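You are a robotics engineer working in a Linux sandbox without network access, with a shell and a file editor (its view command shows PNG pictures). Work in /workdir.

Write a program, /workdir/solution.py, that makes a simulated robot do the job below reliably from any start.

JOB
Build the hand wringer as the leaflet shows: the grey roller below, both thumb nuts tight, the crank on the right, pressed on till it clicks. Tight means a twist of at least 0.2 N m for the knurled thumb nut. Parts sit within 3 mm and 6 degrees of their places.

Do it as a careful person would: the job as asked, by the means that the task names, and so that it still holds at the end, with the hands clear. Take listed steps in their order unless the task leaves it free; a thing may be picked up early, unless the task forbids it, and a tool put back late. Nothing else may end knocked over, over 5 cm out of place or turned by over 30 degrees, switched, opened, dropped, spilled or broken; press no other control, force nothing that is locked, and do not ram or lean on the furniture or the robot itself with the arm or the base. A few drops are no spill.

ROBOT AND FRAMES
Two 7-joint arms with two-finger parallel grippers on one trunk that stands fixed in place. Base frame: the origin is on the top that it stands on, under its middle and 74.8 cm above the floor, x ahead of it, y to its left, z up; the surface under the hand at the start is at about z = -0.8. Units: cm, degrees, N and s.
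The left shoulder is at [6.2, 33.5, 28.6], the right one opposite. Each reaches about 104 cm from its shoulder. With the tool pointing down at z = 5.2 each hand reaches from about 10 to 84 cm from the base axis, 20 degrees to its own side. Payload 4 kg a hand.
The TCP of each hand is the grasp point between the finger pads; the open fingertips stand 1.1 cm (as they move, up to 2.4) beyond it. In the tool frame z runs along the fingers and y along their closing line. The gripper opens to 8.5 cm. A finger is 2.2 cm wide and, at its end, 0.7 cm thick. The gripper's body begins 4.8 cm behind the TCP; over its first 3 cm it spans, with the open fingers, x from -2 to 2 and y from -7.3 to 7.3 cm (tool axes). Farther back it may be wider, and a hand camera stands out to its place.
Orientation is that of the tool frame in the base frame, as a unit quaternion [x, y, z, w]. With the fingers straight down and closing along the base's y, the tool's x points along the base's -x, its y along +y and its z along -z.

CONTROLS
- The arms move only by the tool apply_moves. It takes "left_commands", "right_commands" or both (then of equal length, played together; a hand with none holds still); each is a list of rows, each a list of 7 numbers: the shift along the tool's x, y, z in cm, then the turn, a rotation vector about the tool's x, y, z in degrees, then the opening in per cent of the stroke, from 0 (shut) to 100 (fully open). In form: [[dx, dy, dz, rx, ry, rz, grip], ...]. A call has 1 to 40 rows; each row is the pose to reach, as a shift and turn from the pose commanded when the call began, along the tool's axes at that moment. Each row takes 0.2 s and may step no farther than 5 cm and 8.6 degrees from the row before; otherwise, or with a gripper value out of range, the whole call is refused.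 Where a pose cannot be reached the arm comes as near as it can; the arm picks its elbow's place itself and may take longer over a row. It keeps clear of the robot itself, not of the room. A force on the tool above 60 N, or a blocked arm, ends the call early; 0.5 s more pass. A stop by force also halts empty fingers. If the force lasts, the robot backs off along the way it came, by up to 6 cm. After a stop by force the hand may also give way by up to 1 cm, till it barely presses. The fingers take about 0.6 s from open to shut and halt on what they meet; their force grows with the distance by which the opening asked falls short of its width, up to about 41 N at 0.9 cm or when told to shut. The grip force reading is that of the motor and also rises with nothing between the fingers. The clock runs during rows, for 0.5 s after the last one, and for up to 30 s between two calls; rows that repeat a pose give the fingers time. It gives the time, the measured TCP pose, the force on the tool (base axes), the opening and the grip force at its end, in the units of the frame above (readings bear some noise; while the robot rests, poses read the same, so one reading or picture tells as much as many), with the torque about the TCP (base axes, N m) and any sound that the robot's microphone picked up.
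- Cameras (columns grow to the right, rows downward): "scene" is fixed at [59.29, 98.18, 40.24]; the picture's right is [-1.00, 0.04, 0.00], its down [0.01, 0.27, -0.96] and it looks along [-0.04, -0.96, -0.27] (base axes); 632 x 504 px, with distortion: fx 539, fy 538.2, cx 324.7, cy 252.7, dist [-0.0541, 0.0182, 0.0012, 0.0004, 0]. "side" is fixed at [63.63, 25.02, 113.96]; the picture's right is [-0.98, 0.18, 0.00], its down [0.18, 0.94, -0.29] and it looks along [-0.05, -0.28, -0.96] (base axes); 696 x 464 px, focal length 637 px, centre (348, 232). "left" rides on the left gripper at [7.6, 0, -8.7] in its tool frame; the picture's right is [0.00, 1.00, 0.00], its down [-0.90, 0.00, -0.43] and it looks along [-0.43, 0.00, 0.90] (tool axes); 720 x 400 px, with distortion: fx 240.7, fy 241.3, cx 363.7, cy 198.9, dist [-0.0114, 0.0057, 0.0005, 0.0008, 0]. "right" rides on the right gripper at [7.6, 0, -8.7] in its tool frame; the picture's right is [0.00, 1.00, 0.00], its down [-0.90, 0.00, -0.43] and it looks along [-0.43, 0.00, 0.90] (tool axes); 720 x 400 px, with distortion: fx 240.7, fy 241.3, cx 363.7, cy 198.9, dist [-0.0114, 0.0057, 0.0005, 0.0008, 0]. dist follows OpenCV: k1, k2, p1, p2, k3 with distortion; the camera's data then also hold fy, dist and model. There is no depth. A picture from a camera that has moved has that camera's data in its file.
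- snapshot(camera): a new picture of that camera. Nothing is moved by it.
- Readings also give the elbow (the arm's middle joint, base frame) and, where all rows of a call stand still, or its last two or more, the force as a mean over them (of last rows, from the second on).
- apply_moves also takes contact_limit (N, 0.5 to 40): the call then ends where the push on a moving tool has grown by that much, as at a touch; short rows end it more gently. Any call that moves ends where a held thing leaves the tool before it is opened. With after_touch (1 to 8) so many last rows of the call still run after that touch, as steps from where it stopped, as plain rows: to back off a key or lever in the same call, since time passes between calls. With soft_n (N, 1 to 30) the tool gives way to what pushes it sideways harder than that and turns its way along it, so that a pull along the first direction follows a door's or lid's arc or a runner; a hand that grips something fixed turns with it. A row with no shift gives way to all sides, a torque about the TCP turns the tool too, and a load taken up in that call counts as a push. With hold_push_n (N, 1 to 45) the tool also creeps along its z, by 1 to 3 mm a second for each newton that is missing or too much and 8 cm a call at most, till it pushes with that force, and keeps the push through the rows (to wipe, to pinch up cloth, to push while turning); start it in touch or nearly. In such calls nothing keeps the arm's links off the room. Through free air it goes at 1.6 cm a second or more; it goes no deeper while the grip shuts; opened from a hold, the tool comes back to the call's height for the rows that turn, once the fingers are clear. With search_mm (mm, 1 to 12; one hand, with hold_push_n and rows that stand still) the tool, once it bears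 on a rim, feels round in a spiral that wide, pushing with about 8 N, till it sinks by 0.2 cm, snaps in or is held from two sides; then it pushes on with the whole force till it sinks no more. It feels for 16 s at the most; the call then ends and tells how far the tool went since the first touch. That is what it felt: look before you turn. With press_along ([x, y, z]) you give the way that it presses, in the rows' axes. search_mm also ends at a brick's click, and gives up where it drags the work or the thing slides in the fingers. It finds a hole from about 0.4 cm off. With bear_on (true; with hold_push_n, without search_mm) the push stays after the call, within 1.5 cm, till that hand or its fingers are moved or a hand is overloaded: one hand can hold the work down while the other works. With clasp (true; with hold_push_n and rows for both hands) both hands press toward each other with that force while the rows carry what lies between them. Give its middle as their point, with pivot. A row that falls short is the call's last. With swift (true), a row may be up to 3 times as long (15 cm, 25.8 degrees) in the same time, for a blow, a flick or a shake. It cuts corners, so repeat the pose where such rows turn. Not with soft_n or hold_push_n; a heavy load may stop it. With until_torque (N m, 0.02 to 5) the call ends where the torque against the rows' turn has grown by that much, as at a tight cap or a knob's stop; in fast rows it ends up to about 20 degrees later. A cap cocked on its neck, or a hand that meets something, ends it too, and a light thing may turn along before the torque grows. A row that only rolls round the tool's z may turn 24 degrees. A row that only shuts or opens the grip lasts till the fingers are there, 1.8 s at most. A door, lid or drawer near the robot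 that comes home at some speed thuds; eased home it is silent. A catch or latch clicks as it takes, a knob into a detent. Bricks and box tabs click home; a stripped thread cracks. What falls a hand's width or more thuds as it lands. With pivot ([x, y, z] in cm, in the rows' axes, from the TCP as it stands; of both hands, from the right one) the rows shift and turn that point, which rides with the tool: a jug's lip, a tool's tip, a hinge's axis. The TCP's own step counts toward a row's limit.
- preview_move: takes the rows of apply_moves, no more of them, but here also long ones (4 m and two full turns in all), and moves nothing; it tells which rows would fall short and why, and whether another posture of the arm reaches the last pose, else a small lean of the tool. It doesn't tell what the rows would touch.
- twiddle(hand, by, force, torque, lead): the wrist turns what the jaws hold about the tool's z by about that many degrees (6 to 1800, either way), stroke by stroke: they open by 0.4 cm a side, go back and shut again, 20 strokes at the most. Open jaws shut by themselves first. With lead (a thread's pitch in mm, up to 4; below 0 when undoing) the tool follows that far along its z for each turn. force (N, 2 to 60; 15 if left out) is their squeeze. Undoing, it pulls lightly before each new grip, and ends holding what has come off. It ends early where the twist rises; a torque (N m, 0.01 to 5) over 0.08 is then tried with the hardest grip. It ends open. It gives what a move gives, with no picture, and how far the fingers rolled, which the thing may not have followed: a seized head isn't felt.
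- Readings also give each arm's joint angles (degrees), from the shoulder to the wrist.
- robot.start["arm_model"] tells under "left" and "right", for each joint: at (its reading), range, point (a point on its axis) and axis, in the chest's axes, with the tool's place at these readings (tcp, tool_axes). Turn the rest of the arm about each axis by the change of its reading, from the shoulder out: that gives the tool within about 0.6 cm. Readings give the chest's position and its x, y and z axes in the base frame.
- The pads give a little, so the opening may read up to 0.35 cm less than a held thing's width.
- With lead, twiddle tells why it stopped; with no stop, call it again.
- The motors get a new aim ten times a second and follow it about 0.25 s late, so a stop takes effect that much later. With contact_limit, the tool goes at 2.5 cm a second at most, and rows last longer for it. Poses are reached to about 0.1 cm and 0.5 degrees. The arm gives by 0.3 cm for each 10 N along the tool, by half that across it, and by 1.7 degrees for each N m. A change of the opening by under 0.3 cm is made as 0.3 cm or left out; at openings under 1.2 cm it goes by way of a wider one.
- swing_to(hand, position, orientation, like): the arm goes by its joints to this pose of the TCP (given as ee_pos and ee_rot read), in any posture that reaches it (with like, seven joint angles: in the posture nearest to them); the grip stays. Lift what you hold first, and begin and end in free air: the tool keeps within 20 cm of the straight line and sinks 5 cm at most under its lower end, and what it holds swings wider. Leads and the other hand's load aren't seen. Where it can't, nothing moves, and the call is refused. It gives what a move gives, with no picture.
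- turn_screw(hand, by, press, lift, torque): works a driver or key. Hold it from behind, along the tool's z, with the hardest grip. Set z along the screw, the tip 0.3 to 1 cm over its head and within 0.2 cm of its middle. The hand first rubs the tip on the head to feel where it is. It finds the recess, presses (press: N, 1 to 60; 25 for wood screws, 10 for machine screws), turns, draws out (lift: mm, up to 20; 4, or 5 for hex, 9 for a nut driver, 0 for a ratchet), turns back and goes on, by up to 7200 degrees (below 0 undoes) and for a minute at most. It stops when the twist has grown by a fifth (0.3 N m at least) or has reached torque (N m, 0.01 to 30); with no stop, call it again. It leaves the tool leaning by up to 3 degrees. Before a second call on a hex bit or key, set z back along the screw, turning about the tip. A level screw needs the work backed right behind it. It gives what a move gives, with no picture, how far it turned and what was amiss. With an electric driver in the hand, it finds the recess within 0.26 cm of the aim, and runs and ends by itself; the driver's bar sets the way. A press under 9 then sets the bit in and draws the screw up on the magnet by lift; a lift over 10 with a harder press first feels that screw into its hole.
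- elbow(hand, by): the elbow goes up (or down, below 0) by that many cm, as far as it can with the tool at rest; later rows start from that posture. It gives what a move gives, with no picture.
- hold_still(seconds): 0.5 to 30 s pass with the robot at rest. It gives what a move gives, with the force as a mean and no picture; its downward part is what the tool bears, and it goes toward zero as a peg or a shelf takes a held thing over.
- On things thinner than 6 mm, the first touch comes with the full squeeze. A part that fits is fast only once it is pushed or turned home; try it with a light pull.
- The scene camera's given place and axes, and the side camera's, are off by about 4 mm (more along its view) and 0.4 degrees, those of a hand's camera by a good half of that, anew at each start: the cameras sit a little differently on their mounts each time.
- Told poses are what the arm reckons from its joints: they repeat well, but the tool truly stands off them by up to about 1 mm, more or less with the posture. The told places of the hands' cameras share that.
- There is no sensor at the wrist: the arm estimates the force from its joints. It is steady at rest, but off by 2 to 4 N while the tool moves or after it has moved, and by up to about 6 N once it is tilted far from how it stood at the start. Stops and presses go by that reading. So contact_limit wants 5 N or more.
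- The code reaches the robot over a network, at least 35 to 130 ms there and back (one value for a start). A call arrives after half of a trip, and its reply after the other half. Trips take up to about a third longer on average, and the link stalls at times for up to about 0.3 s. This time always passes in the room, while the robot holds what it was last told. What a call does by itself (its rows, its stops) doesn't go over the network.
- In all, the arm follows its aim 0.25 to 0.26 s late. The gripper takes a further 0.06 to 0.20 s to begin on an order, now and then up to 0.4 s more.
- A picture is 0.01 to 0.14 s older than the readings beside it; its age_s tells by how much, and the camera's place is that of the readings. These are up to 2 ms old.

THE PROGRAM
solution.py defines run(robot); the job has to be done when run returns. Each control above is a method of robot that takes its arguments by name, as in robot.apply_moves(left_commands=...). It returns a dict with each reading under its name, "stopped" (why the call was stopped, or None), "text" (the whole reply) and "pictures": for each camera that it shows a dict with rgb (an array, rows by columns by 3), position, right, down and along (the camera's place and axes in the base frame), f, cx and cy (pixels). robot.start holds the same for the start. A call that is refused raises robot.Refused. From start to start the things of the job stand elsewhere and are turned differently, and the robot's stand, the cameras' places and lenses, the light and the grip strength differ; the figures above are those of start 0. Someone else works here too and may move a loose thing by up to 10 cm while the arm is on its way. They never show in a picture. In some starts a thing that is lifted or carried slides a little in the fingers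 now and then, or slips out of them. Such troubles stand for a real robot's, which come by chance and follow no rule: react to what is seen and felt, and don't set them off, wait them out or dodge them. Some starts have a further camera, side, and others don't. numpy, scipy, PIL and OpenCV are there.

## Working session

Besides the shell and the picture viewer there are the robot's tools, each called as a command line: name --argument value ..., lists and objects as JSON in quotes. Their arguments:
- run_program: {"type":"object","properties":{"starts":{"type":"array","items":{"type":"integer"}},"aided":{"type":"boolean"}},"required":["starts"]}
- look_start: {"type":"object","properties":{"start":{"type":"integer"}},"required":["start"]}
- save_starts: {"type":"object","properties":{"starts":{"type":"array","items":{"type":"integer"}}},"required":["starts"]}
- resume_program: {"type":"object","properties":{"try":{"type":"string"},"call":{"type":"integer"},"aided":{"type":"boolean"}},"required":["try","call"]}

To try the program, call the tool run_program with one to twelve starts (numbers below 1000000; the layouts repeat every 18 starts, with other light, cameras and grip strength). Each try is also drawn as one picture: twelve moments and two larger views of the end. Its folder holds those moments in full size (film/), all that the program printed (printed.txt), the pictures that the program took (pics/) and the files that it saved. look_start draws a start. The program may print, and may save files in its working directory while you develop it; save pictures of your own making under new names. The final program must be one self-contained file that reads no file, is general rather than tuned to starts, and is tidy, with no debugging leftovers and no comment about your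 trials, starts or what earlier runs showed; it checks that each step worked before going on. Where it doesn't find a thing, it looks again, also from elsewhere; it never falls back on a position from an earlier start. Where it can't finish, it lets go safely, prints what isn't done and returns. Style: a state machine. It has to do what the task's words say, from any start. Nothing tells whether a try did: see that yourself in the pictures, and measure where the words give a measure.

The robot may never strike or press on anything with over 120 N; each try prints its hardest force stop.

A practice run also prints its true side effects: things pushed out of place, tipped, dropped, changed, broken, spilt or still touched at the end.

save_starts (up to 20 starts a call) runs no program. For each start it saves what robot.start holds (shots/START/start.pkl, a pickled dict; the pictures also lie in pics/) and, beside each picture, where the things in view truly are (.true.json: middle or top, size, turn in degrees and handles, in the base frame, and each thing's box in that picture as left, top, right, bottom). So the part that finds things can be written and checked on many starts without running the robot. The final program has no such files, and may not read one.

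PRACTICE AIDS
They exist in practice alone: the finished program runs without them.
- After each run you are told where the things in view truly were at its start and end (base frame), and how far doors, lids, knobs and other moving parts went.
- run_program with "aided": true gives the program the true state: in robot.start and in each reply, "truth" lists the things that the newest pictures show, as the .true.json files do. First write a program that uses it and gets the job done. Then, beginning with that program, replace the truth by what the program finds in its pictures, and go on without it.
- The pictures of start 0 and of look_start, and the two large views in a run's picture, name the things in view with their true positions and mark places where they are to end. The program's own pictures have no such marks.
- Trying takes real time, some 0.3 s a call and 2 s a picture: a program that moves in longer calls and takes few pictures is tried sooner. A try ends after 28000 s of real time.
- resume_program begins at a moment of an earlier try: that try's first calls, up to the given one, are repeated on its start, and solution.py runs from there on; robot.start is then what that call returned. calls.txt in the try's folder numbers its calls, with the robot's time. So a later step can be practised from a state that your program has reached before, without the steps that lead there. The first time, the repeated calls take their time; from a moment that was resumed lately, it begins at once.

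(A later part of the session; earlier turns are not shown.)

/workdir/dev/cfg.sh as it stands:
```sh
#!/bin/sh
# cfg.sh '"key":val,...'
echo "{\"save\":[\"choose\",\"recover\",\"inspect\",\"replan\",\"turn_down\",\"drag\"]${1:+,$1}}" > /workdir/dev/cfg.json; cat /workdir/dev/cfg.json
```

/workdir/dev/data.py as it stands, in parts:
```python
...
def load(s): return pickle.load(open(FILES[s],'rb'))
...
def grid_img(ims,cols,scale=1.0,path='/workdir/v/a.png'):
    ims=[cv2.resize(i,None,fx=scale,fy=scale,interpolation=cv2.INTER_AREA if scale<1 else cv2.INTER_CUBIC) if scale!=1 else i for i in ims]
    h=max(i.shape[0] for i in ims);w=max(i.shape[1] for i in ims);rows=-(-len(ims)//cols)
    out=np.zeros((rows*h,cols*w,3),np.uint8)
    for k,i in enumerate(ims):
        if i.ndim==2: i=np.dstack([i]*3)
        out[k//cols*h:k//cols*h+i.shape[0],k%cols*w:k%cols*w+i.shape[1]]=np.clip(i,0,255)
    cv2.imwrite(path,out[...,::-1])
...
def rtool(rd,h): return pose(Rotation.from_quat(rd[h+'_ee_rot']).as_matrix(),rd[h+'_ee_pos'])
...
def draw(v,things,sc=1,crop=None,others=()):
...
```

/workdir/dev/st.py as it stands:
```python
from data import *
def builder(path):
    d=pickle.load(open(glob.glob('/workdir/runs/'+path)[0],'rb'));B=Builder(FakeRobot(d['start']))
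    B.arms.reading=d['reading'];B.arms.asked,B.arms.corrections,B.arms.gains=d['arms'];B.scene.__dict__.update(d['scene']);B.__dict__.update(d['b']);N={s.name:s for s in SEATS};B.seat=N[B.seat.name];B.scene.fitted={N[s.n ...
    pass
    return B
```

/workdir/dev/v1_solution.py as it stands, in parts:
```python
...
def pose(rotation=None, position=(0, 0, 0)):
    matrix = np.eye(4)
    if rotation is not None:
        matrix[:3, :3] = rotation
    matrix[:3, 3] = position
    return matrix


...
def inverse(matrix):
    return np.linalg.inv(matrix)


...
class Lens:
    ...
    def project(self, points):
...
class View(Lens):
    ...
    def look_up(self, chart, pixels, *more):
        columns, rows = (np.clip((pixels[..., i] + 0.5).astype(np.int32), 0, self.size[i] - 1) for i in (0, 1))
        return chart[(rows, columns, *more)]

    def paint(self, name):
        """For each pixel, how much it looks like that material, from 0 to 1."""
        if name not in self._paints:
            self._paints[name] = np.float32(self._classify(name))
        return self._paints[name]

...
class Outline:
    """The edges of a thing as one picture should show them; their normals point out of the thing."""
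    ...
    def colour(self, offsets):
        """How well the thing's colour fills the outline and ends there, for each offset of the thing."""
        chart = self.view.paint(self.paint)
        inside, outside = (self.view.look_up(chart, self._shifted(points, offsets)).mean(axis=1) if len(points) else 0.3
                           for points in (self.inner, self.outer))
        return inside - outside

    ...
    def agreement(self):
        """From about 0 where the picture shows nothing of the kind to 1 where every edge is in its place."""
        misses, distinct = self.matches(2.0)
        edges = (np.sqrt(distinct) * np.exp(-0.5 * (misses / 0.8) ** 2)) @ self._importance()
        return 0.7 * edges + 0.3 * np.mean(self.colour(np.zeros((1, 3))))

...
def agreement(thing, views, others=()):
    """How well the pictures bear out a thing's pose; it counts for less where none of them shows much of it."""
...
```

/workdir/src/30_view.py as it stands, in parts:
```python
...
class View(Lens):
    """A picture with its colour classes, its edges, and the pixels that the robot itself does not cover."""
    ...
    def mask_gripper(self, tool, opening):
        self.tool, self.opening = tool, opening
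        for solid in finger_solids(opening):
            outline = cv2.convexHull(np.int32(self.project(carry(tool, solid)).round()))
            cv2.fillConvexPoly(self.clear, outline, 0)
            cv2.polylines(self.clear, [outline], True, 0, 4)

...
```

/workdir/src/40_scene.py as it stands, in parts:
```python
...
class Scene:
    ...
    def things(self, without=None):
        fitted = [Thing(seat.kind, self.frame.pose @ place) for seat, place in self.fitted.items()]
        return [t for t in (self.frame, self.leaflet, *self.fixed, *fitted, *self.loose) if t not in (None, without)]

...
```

```bash
cd /workdir; grep -h -A7 "dropped at" runs/036_start8/log.txt | cut -c1-150; grep -h -A24 "dropped at" runs/036_start15/log.txt | cut -c1-150; grep "identify liner" runs/036_start15/log.txt | cut -c1-120 | tail -22; ls runs/036_start15/pics | grep png | sed -n 14,32p | tr '\n' ' '
```

```text
    dropped at [-20.16  -4.84  22.94]
left liner: the right arm fell short by 12.2 cm: dropped
  [26] recover t=68 cpu=17 [12.21 11.79 56.16]
  [28] inspect t=71 cpu=17 
    identify liner 0.85 err[-0.03  0.04  0.05] tilt90/90 yaw-0.2 at[ 43.  -11.3   2.4] lean90
  [32] choose t=77 cpu=18 
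== left liner: right cost 1.7 fitting True lean 0>0 w2.3
  [32] approach t=77 cpu=26 
--
    dropped at [ 6.6  -5.51 27.82]
right liner: the left arm fell short by 6.4 cm: dropped
  [69] recover t=169 cpu=35 [17.11  6.27 23.25]
  [71] inspect t=171 cpu=35 
    fit frame 0.80 d[ 0.01 -0.09  0.04][-0.  -0.  -0.1] err[ 0.02 -0.01  0.02] tilt0/0 yaw-0.4
    search liner 0.30 err[-9.55  8.73  4.64] tilt1/90 yaw32.2
    search liner 0.34 err[-9.22  8.93  4.36] tilt1/90 yaw33.2
    identify liner 0.81 err[-0.03  0.02  0.04] tilt90/90 yaw0.1 at[63.9 10.7  2.4] lean90
--
    dropped at [22.56 -0.48 26.4 ]
left pressure block: the left arm fell short by 32.3 cm: dropped
  [139] recover t=322 cpu=49 [13.38 32.1  66.85]
  [141] inspect t=325 cpu=49 
  [153] choose t=350 cpu=49 
  [153] survey t=350 cpu=49 
    fit frame 0.70 d[-0.05  0.03  0.09][-0. -0.  0.] err[-0.    0.03  0.07] tilt0/0 yaw-0.4
    identify bar 0.78 err[-0.06  0.11 -0.02] tilt0/0 yaw-0.4 at[ 36.7 -20.4   1.9] lean0
    dropped at [-10.05  -0.12  27.55]
left liner: the left arm fell short by 1.3 cm: dropped
  [73] recover t=215 cpu=80 [16.82  0.53  7.79]
  [75] inspect t=218 cpu=80 
    fit frame 0.70 d[ 0.05  0.04 -0.02][-0.   0.  -0.1] err[ 0.02  0.04 -0.04] tilt0/0 yaw0.4
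    search liner 0.16 err[-9.55  2.45  2.17] tilt1/59 yaw0.7
    search liner 0.19 err[-9.97  2.24  2.  ] tilt2/59 yaw-0.5
  [91] choose t=241 cpu=83 
  [91] survey t=241 cpu=83 
    fit frame 0.71 d[ 0.01 -0.06  0.2 ][ 0.  -0.1 -0. ] err[ 0.02 -0.02  0.18] tilt0/0 yaw0.4
    identify yellow roller 0.78 err[ 0.04  0.09 -0.04] tilt0/90 yaw0.3 at[33.1 31.2  2.4] lean0
    identify grey roller 0.67 err[ 0.11  0.05 -0.07] tilt0/90 yaw0.3 at[71.9  6.3  2.3] lean0
    identify bar 0.69 err[ 0.07 -0.02 -0.11] tilt0/0 yaw-0.5 at[64.  -6.8  1.5] lean0
    identify crank 0.80 err[-0.01  0.04 -0.07] tilt86/88 yaw-0.2 at[15.8 20.2  1.4] lean86
    identify liner 0.56 err[-0.02  0.06 -0.06] tilt0/0 yaw-0.8 at[73.3 12.3  4.4] lean0
    identify block 0.70 err[-0.03  0.02  0.15] tilt2/0 yaw0.4 at[58.2 23.9  2.1] lean2
    identify block 0.76 err[ 0.02  0.09 -0.07] tilt0/0 yaw-0.4 at[28.6 26.9  2.8] lean0
    identify nut 0.79 err[ 0.03  0.05 -0.04] tilt0/0 yaw-15.7 at[56.6 15.3  1.2] lean0
    identify nut 0.71 err[0.03 0.06 0.1 ] tilt2/0 yaw-36.7 at[50.2 26.8  1.3] lean2
    identify spring 0.64 err[ 0.01 -0.   -0.09] tilt0/0 yaw1.3 at[27.2 21.9  1.4] lean0
    identify spring 0.69 err[-0.07  0.1   0.1 ] tilt4/0 yaw32.4 at[27.  17.3  1.6] lean4
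    identify spring 0.46 err[52.66 -9.56 -1.02] tilt47/0 yaw-24.5 at[79.8  7.6  0.5] lean47
    identify spring 0.46 err[ 54.45 -10.92  -0.76] tilt90/0 yaw32.5 at[81.6  6.3  0.7] lean90
left liner: it is not to be seen
  [108] recover t=275 cpu=123 
    identify liner 0.63 err[ 0.02 -0.   -0.05] tilt0/0 yaw-0.0 at[57.8  1.1  4.4] lean0
    identify liner 0.59 err[ 0.01  0.04 -0.06] tilt0/0 yaw-0.8 at[73.3 12.2  4.4] lean0
    identify liner 0.69 err[ 0.02  0.01 -0.09] tilt0/0 yaw0.4 at[57.8  1.1  4.4] lean0
    identify liner 0.56 err[-0.02  0.06 -0.06] tilt0/0 yaw-0.8 at[73.3 12.3  4.4] lean0
    identify liner 0.72 err[-0.02  0.05 -0.09] tilt0/0 yaw-0.9 at[73.3 12.3  4.4] lean0
    identify liner 0.51 err[ 0.4  -0.08 -2.95] tilt90/59 yaw1.9 at[62.6  0.1  1.5] lean90
    identify liner 0.82 err[-51.5   29.23  -3.18] tilt0/0 yaw-10.0 at[ 1.4 31.7  3.5] lean0
    identify liner 0.45 err[-1.26  1.33 -1.45] tilt90/98 yaw-34.9 at[61.3 -0.1  1.5] lean90
    identify liner 0.52 err[-0.01  0.05 -2.3 ] tilt0/0 yaw0.8 at[52.9  2.6  4.4] lean0
    identify liner 0.47 err[-17.81  25.71  -5.24] tilt90/0 yaw5.0 at[35.1 28.2  1.5] lean90
    identify liner 0.61 err[ 0.03 -0.01 -2.2 ] tilt0/0 yaw-0.2 at[52.9  2.5  4.5] lean0
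    identify liner 0.52 err[ 0.05  0.05 -2.29] tilt0/0 yaw-0.4 at[52.9  2.5  4.4] lean0
    identify liner 0.64 err[ 0.01  0.11 -1.62] tilt0/0 yaw0.4 at[52.9  2.6  5.1] lean0
    identify liner 0.48 err[-17.88  25.82  -5.46] tilt90/0 yaw-1.4 at[35.  28.3  1.2] lean90
    identify liner 0.58 err[-0.01  0.1  -2.3 ] tilt0/0 yaw-0.2 at[52.9  2.6  4.4] lean0
    identify liner 0.48 err[-17.79  25.65  -5.25] tilt90/0 yaw-15.9 at[35.1 28.2  1.5] lean90
    identify liner 0.46 err[ 0.02  0.07 -2.3 ] tilt0/0 yaw-0.4 at[52.9  2.6  4.4] lean0
    identify liner 0.60 err[ 0.02  0.03 -2.29] tilt0/0 yaw0.6 at[52.9  2.5  4.4] lean0
    identify liner 0.48 err[-20.04  27.07  -5.26] tilt90/0 yaw-19.6 at[32.9 29.6  1.4] lean90
    identify liner 0.49 err[-0.04  0.13 -2.3 ] tilt0/0 yaw-2.5 at[52.9  2.6  4.4] lean0
    identify liner 0.46 err[-0.13  0.71 -1.45] tilt90/98 yaw0.5 at[62.5 -0.7  1.4] lean90
    identify liner 0.46 err[-17.82  25.76  -5.83] tilt92/0 yaw-39.9 at[35.1 28.3  0.9] lean92
030_left.png 033_left.png 035_left.png 038_left.png 040_left.png 043_left.png 045_left.png 048_left.png 050_left.png 054_right.png 057_right.png 059_right.png 062_right.png 065_right.png 067_right.png 069_right.png 072_right.png 074_right.png 077_right.png 
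```

```bash
cd /workdir/dev; cat ../src/30_view.py | sed -n 1,149p | grep -v "^$" | head -130; cat >> st.py <<'E'
import json
def views_at(run,B,first,last):
    d=glob.glob('/workdir/runs/'+run)[0];calls=[int(l.split()[0]) for l in open(d+'/calls.txt') if 'snapshot' in l]
    fs=sorted((f for f in glob.glob(d+'/pics/*.png') if '/000_' not in f),key=lambda f:int(f.split('/')[-1].split('_')[0]));assert len(fs)==len(calls),(len(fs),len(calls));out=[]
    for n,f in zip(calls,fs):
        if first<=n<=last:
            j=json.load(open(f[:-4]+'.json'));j['rgb']=cv2.imread(f)[...,::-1].copy();h=f.split('_')[-1][:-4]
            st=B.arms.robot.start;p0=st['pictures'][h];cam=lambda p:pose(np.array([p['right'],p['down'],p['along']]).T,p['position'])
            j={**p0,**j};v=View(h,j,B.arms.corrections[h],B.arms.gains[h]);v.mask_gripper(cam(j)@inverse(cam(p0))@rtool(st,h),8.5);v.n=n;out.append(v)
    return out
E
cat ../runs/036_start15/pics/030_left.json | head -c 600; ls ../runs/036_start15 | head -30 | tr '\n' ' '
```

```text
# ---------------------------------------------------------------- pictures
def sample(image, pixels):
    """Interpolated values of an image at an array of (column, row) places."""
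    flat = np.float32(pixels).reshape(-1, 2)
    padded = np.pad(flat, ((0, 256 - len(flat) % 256), (0, 0))).reshape(-1, 256, 2)
    values = cv2.remap(image, padded, None, cv2.INTER_LINEAR, borderMode=cv2.BORDER_REPLICATE)
    return values.reshape(-1, *image.shape[2:])[:len(flat)].reshape(*np.shape(pixels)[:-1], *image.shape[2:])
class Lens:
    """Projection of one picture; its pose is the camera's told place times the mount's correction."""
    def __init__(self, picture, correction):
        axes = Rotation.from_matrix(np.array([picture[k] for k in ("right", "down", "along")]).T).as_matrix()
        self.told = pose(axes, picture["position"])
        self.pose = self.told @ correction
        self.focal = np.array([picture["f"], picture.get("fy", picture["f"])])
        self.centre = np.array([picture["cx"], picture["cy"]]) - 0.5
        self.distortion = picture.get("dist", np.zeros(5))
        self.size = np.array(picture["rgb"].shape[1::-1])
    def project(self, points):
        local = carry(inverse(self.pose), points)
        depth = np.maximum(local[..., 2], 1e-3)
        x, y = np.clip(local[..., 0] / depth, -2.5, 2.5), np.clip(local[..., 1] / depth, -2.5, 2.5)
        k1, k2, p1, p2, k3 = self.distortion
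        r2 = x * x + y * y
        swell = 1 + r2 * (k1 + r2 * (k2 + r2 * k3))
        return np.stack([x * swell + 2 * p1 * x * y + p2 * (r2 + 2 * x * x),
                         y * swell + 2 * p2 * x * y + p1 * (r2 + 2 * y * y)], axis=-1) * self.focal + self.centre
    def slopes(self, points):
        """How each point's pixel moves as the point moves along the base's axes: (point, column or row, axis)."""
        pixels = self.project(points[:, None] + 0.01 * np.eye(4, 3))
        return np.swapaxes(pixels[:, :3] - pixels[:, 3:], 1, 2) / 0.01
    def within(self, pixels, margin=3):
        return ((pixels > margin) & (pixels < self.size - 1 - margin)).all(axis=-1)
def ramp(values, low, high):
    return np.clip((values - low) / (high - low), 0, 1)
def finger_solids(opening):
    """Convex solids in the tool frame that cover what a hand's camera sees of its own gripper."""
    half, tip = opening / 2, fingertip(opening)
    solids = ([box(1.1, (half, half + 0.7), (tip - 3.8, tip - 0.3)), box(0.8, (half, half + 0.7), (tip,))],
              [box(0.85, (half + 0.5, half + 1.35), (tip - 4.5, tip - 0.6))],
              [box(1.35, (half, half + 1.7), (tip - 6, tip - 3.8)), box(1.35, (half + 3.3,), (tip - 6, tip - 4.5))],
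              [box(1.95, (half - 0.1, half + 1.4), (tip - 5.2,)), box(1.95, (0.5, 2.2), (-8,))],
              [box(1.3, (half + 1.5, half + 3.3), (tip - 5,)), box(1.3, (4.5, 7.4), (-8,))])
    return [s for solid in solids for s in mirrored(solid, "y")] + [box(3.5, 3.0, (-8, -6.9))]
class View(Lens):
    """A picture with its colour classes, its edges, and the pixels that the robot itself does not cover."""
    BINS = 8
    def __init__(self, camera, picture, correction, gains):
        super().__init__(picture, correction)
        self.camera = camera
        self.raw = picture["rgb"]
        self.clear = np.ones(self.raw.shape[:2], np.uint8)
        self.tool = self.opening = None
        self.balance(gains)
    def balance(self, gains):
        self.image = cv2.GaussianBlur(np.float32(self.raw) * np.float32(gains), (0, 0), 0.7)
        self._paints, self._edges = {}, {}
    def mask_gripper(self, tool, opening):
        self.tool, self.opening = tool, opening
        for solid in finger_solids(opening):
            outline = cv2.convexHull(np.int32(self.project(carry(tool, solid)).round()))
            cv2.fillConvexPoly(self.clear, outline, 0)
            cv2.polylines(self.clear, [outline], True, 0, 4)
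    def mask_spheres(self, centres, radii):
        depths = carry(inverse(self.pose), centres)[:, 2]
        for pixel, depth, radius in zip(self.project(centres), depths, radii):
            if depth > radius:
                cv2.circle(self.clear, np.int32(pixel).tolist(), int(self.focal[0] * radius / depth) + 2, 0, -1)
    def unmasked(self):
        whole = copy.copy(self)
        whole.clear = np.ones_like(self.clear)
        return whole
    def moved_to(self, tool):
        """The same hand camera with its tool elsewhere, to tell what it would see from there."""
        moved = copy.copy(self)
        moved.pose = tool @ inverse(self.tool) @ self.pose
        return moved
    def shows(self, pixels):
        return self.within(pixels) & (self.look_up(self.clear, pixels) > 0)
    def look_up(self, chart, pixels, *more):
        columns, rows = (np.clip((pixels[..., i] + 0.5).astype(np.int32), 0, self.size[i] - 1) for i in (0, 1))
        return chart[(rows, columns, *more)]
    def paint(self, name):
        """For each pixel, how much it looks like that material, from 0 to 1."""
        if name not in self._paints:
            self._paints[name] = np.float32(self._classify(name))
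        return self._paints[name]
    def _classify(self, name):
        """Colours are judged against the board, which the gains make mid grey."""
        smooth = cv2.GaussianBlur(self.image, (0, 0), 0.8) + 3
        bright = smooth[..., 1] / 128
        red, blue = np.log(smooth[..., 0] / smooth[..., 1]), np.log(smooth[..., 2] / smooth[..., 1])
        plain = ramp(np.abs(red + blue), 0.22, 0.12)
        if name == "green":
            return ramp(red, -0.1, -0.24)
        if name == "red":
            return ramp(red + 0.4 * blue, 0.3, 0.5)
        if name == "gold":
            return ramp(-blue - red, 0.12, 0.3) * ramp(red, -0.1, 0) * ramp(blue, -0.2, -0.35)
        if name == "wood":
            return ramp(red - blue, 0.2, 0.3) * plain
        if name == "board":
            return ramp(np.hypot(red, blue), 0.12, 0.04) * ramp(bright, 0.3, 0.5)
        if name == "slate":
            return ramp(blue, 0.015, 0.06) * ramp(bright, 1.0, 0.8) * ramp(np.abs(red), 0.15, 0.08)
        if name == "white":
            pale = np.maximum(ramp(red - blue, 0.015, 0.06) * ramp(bright, 0.3, 0.5), ramp(bright, 1.3, 1.5))
            return pale * ramp(red - blue, 0.27, 0.18) * plain
        spread = cv2.GaussianBlur(np.abs(self.image[..., 1] - cv2.GaussianBlur(self.image[..., 1], (0, 0), 2.5)), (0, 0), 2)
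        return ramp(spread, 2.5, 8) * ramp(red - blue, 0.15, 0.05) * ramp(red, -0.15, -0.05)
    def edges(self, slack):
        """Edge strength from 0 to 1 for each of BINS directions, spread over slack pixels."""
        if slack not in self._edges:
            dx, dy = (cv2.Sobel(self.image, -1, *order, scale=1 / 8) for order in ((1, 0), (0, 1)))
            xx, xy, yy = (cv2.GaussianBlur(cv2.transform(a * b, np.ones((1, 3))), (0, 0), 0.7)
                          for a, b in ((dx, dx), (dx, dy), (dy, dy)))
            layers = []
            for angle in np.arange(self.BINS) * 2 * np.pi / self.BINS:
                along = np.sqrt(np.maximum(float(np.cos(angle)) * (xx - yy) + float(2 * np.sin(angle)) * xy, 0))
                strength = along / (along + 5) * along ** 2 / (xx + yy + 3)
                layers.append(cv2.GaussianBlur(strength, (0, 0), slack) if slack else strength)
            self._edges[slack] = np.stack(layers, axis=-1).astype(np.float16)
        return self._edges[slack]
{"position": [69.36, 5.68, 20.24], "right": [-0.8661, 0.4998, -0.0085], "down": [0.4035, 0.709, 0.5784], "along": [0.2951, 0.4975, -0.8157], "f": 240.7, "cx": 363.7, "cy": 198.9, "fy": 241.3, "dist": [-0.0114, 0.0057, 0.0005, 0.0008, 0], "model": "radial", "age_s": 0.116}calls.txt film film.png log.txt ov pics printed.txt solution.py st018_choose.pkl st018_inspect.pkl st031_choose.pkl st048_choose.pkl st048_inspect.pkl st056_choose.pkl st056_inspect.pkl st060_choose.pkl st060_inspect.pkl st064_choose.pkl st073_recover.pkl st075_inspect.pkl st091_choose.pkl st108_choose.pkl st108_inspect.pkl st108_recover.pkl st112_choose.pkl st130_choose.pkl st130_inspect.pkl st134_choose.pkl st134_inspect.pkl st139_choose.pkl 
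```

```bash
cd /workdir/dev; sed -n 1,62p ../runs/036_start15/log.txt | grep -v "fit frame\|roller\|crank\|nut\| bar\|block" | cut -c1-130; cat > t.py <<'E'
from st import *
B=builder('036_start15/st075_inspect.pkl');vs=views_at('036_start15',B,76,91)
c=np.array([62.2,0.2,4.4])
grid_img([draw(v,[],1,(c,90)) for v in vs]+[np.pad(v.paint('white')*255,90)[int(p[1]):int(p[1])+180,int(p[0]):int(p[0])+180] for v in vs for p in [np.clip(v.project(c),0,v.size)]],len(vs),1)
E
python3 t.py
```

```text
  [0] find_frame t=0 cpu=1 
    search frame 0.53 err[ 0.24 -0.41  0.09] tilt0/0 yaw2.9
    search frame 0.28 err[ 14.87 -12.58   0.74] tilt0/0 yaw-16.9
  [0] first_survey t=0 cpu=2 
    identify liner 0.59 err[-0.01  0.07 -0.06] tilt0/0 yaw-0.0 at[73.3 12.3  4.4] lean0
    identify liner 0.71 err[ 0.01  0.03 -0.08] tilt0/0 yaw0.2 at[57.8  1.1  4.4] lean0
    identify spring 0.68 err[-0.03  0.1  -0.09] tilt0/0 yaw32.3 at[27.1 17.3  1.4] lean0
    identify spring 0.66 err[-0.03  0.07 -0.09] tilt0/0 yaw1.3 at[27.2 22.   1.4] lean0
  [18] choose t=33 cpu=27 
  [18] inspect t=33 cpu=27 
    identify liner 0.52 err[-0.06  0.12 -0.07] tilt0/0 yaw-0.7 at[73.2 12.3  4.4] lean0
    identify liner 0.50 err[-0.06  0.1  -0.07] tilt0/0 yaw-0.7 at[73.2 12.3  4.4] lean0
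  [31] choose t=90 cpu=38 
  [31] survey t=90 cpu=38 
    identify liner 0.63 err[ 0.02 -0.   -0.05] tilt0/0 yaw-0.0 at[57.8  1.1  4.4] lean0
    identify liner 0.59 err[ 0.01  0.04 -0.06] tilt0/0 yaw-0.8 at[73.3 12.2  4.4] lean0
    identify spring 0.65 err[-0.04  0.1   0.11] tilt4/0 yaw32.4 at[27.1 17.3  1.6] lean4
    identify spring 0.60 err[0.11 0.12 0.05] tilt9/0 yaw1.2 at[27.3 22.   1.6] lean9
    identify spring 0.48 err[52.54 -9.84 -0.8 ] tilt45/0 yaw-42.7 at[79.6  7.4  0.7] lean45
    identify spring 0.48 err[ 54.49 -10.94  -1.22] tilt90/0 yaw31.5 at[81.6  6.3  0.3] lean90
    identify spring 0.46 err[-3.29 15.05 -0.18] tilt2/0 yaw1.4 at[23.9 37.   1.3] lean2
    identify spring 0.46 err[ 30.33 -17.29  -0.31] tilt90/0 yaw-38.1 at[57.4 -0.1  1.2] lean90
    identify spring 0.48 err[  0.78 -22.54  -1.23] tilt106/0 yaw-43.9 at[27.9 -5.3  0.3] lean106
  [48] choose t=129 cpu=76 
  [48] inspect t=129 cpu=76 
    search liner 0.24 err[-5.11  1.49  2.15] tilt1/0 yaw18.3
    search liner 0.26 err[-5.07  2.07  1.95] tilt0/0 yaw15.4
    identify liner 0.69 err[ 0.02  0.01 -0.09] tilt0/0 yaw0.4 at[57.8  1.1  4.4] lean0
  [56] choose t=171 cpu=78 
  [56] inspect t=171 cpu=78 
    identify spring 0.73 err[-0.03  0.   -0.1 ] tilt0/0 yaw32.3 at[27.1 17.2  1.4] lean0
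  [60] choose t=183 cpu=79 
  [60] inspect t=183 cpu=79 
    identify spring 0.71 err[-0.03  0.01 -0.09] tilt0/0 yaw1.3 at[27.2 21.9  1.4] lean0
  [64] choose t=193 cpu=79 
== left liner: left cost 1.9 fitting True lean 0>0 w2.3
  [64] approach t=193 cpu=79 
    search liner 0.65 err[ 0.06  0.08 -0.06] tilt0/0 yaw0.0
  [67] grip t=204 cpu=80 
      #68 apply_moves left {'contact_limit': 8.0} F[0.8, -1.6, 1.3] M[-0.01, -0.13, 0.2] o4.37 p[57.91, 1.19, 8.88] 
  [69] lift t=208 cpu=80 
  [70] carry_over t=210 cpu=80 
    dropped at [-10.05  -0.12  27.55]
left liner: the left arm fell short by 1.3 cm: dropped
```

View /workdir/v/a.png

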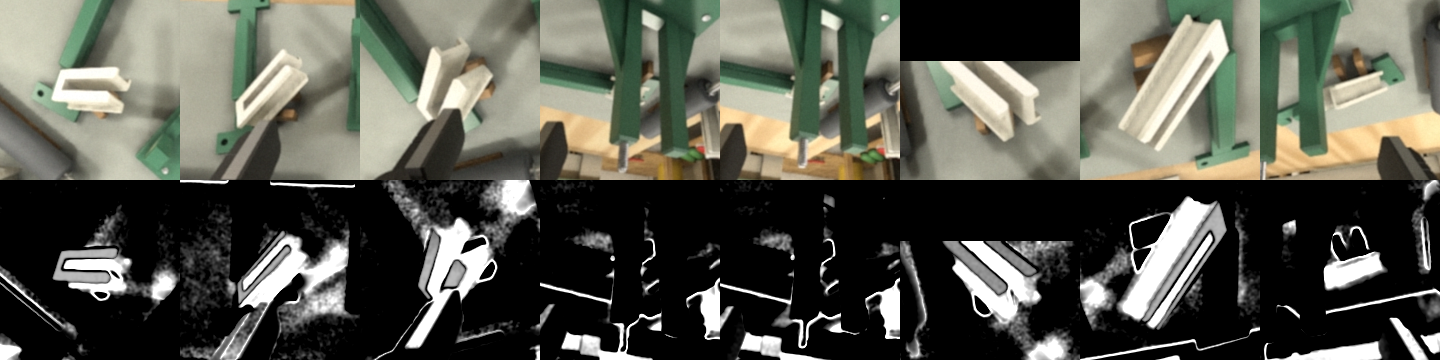

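```bash
cd /workdir/dev; cat > t.py <<'E'
from st import *
B=builder('036_start15/st018_inspect.pkl');vs=views_at('036_start15',B,19,31);t=B.sought
c=t.middle;oth=B.scene.things()
for v in vs:
    o=Outline(t,v,oth)
    if len(o.points)>5: print(v.n,round(o.share,2),round(o.agreement(),2),o.colour(np.zeros((1,3))),round(o.lengths.sum()),v.look_up(v.paint('white'),v.project(o.inner)).mean())
print(B.arms.gains)
grid_img([draw(v,[t],1,(c,110),oth) for v in vs]+[np.pad(v.paint('white')*255,110)[int(p[1]):int(p[1])+220,int(p[0]):int(p[0])+220] for v in vs for p in [np.clip(v.project(c),0,v.size)]],len(vs),1)
E
python3 t.py
```

```text
21 1.0 0.28 [0.09] 616 0.53894734
23 1.0 0.49 [0.54] 705 0.97358686
25 1.0 0.37 [0.12] 576 0.51675254
27 1.0 0.6 [0.55] 529 0.9831952
29 1.0 0.58 [0.62] 540 0.92422885
31 1.0 0.53 [0.45] 733 0.6769012
{'left': array([0.71, 0.72, 0.79]), 'right': array([0.64, 0.64, 0.7 ]), 'scene': array([0.65, 0.64, 0.69]), 'side': array([1., 1., 1.])}
```

View /workdir/v/a.png

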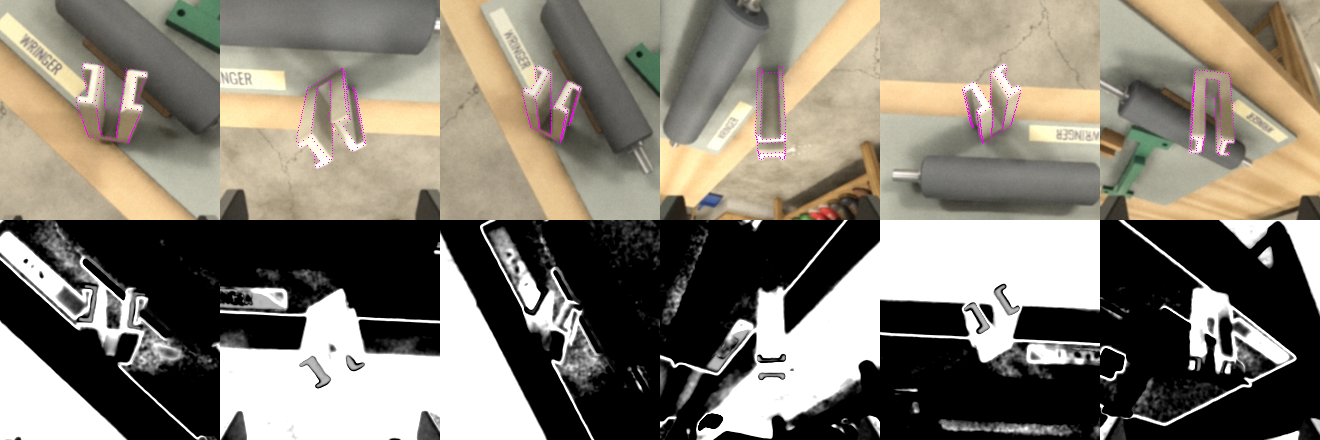

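```bash
cd /workdir && sh dev/cfg.sh && cat dev/cfg.json && wc -l src/*.py && ls runs | tail -8
```

```text
{"save":["choose","recover","inspect","replan","turn_down","drag"]}
{"save":["choose","recover","inspect","replan","turn_down","drag"]}
    93 src/00_head.py
   164 src/10_kin.py
   114 src/20_shapes.py
    94 src/25_parts.py
   149 src/30_view.py
   202 src/35_fit.py
   104 src/38_search.py
   142 src/40_scene.py
   188 src/50_arms.py
   227 src/55_plan.py
    80 src/58_scout.py
   537 src/60_builder.py
  2094 total
034_start12
034_start14
034_start5
034_start6
034_start7
035_start7
036_start15
036_start8
```

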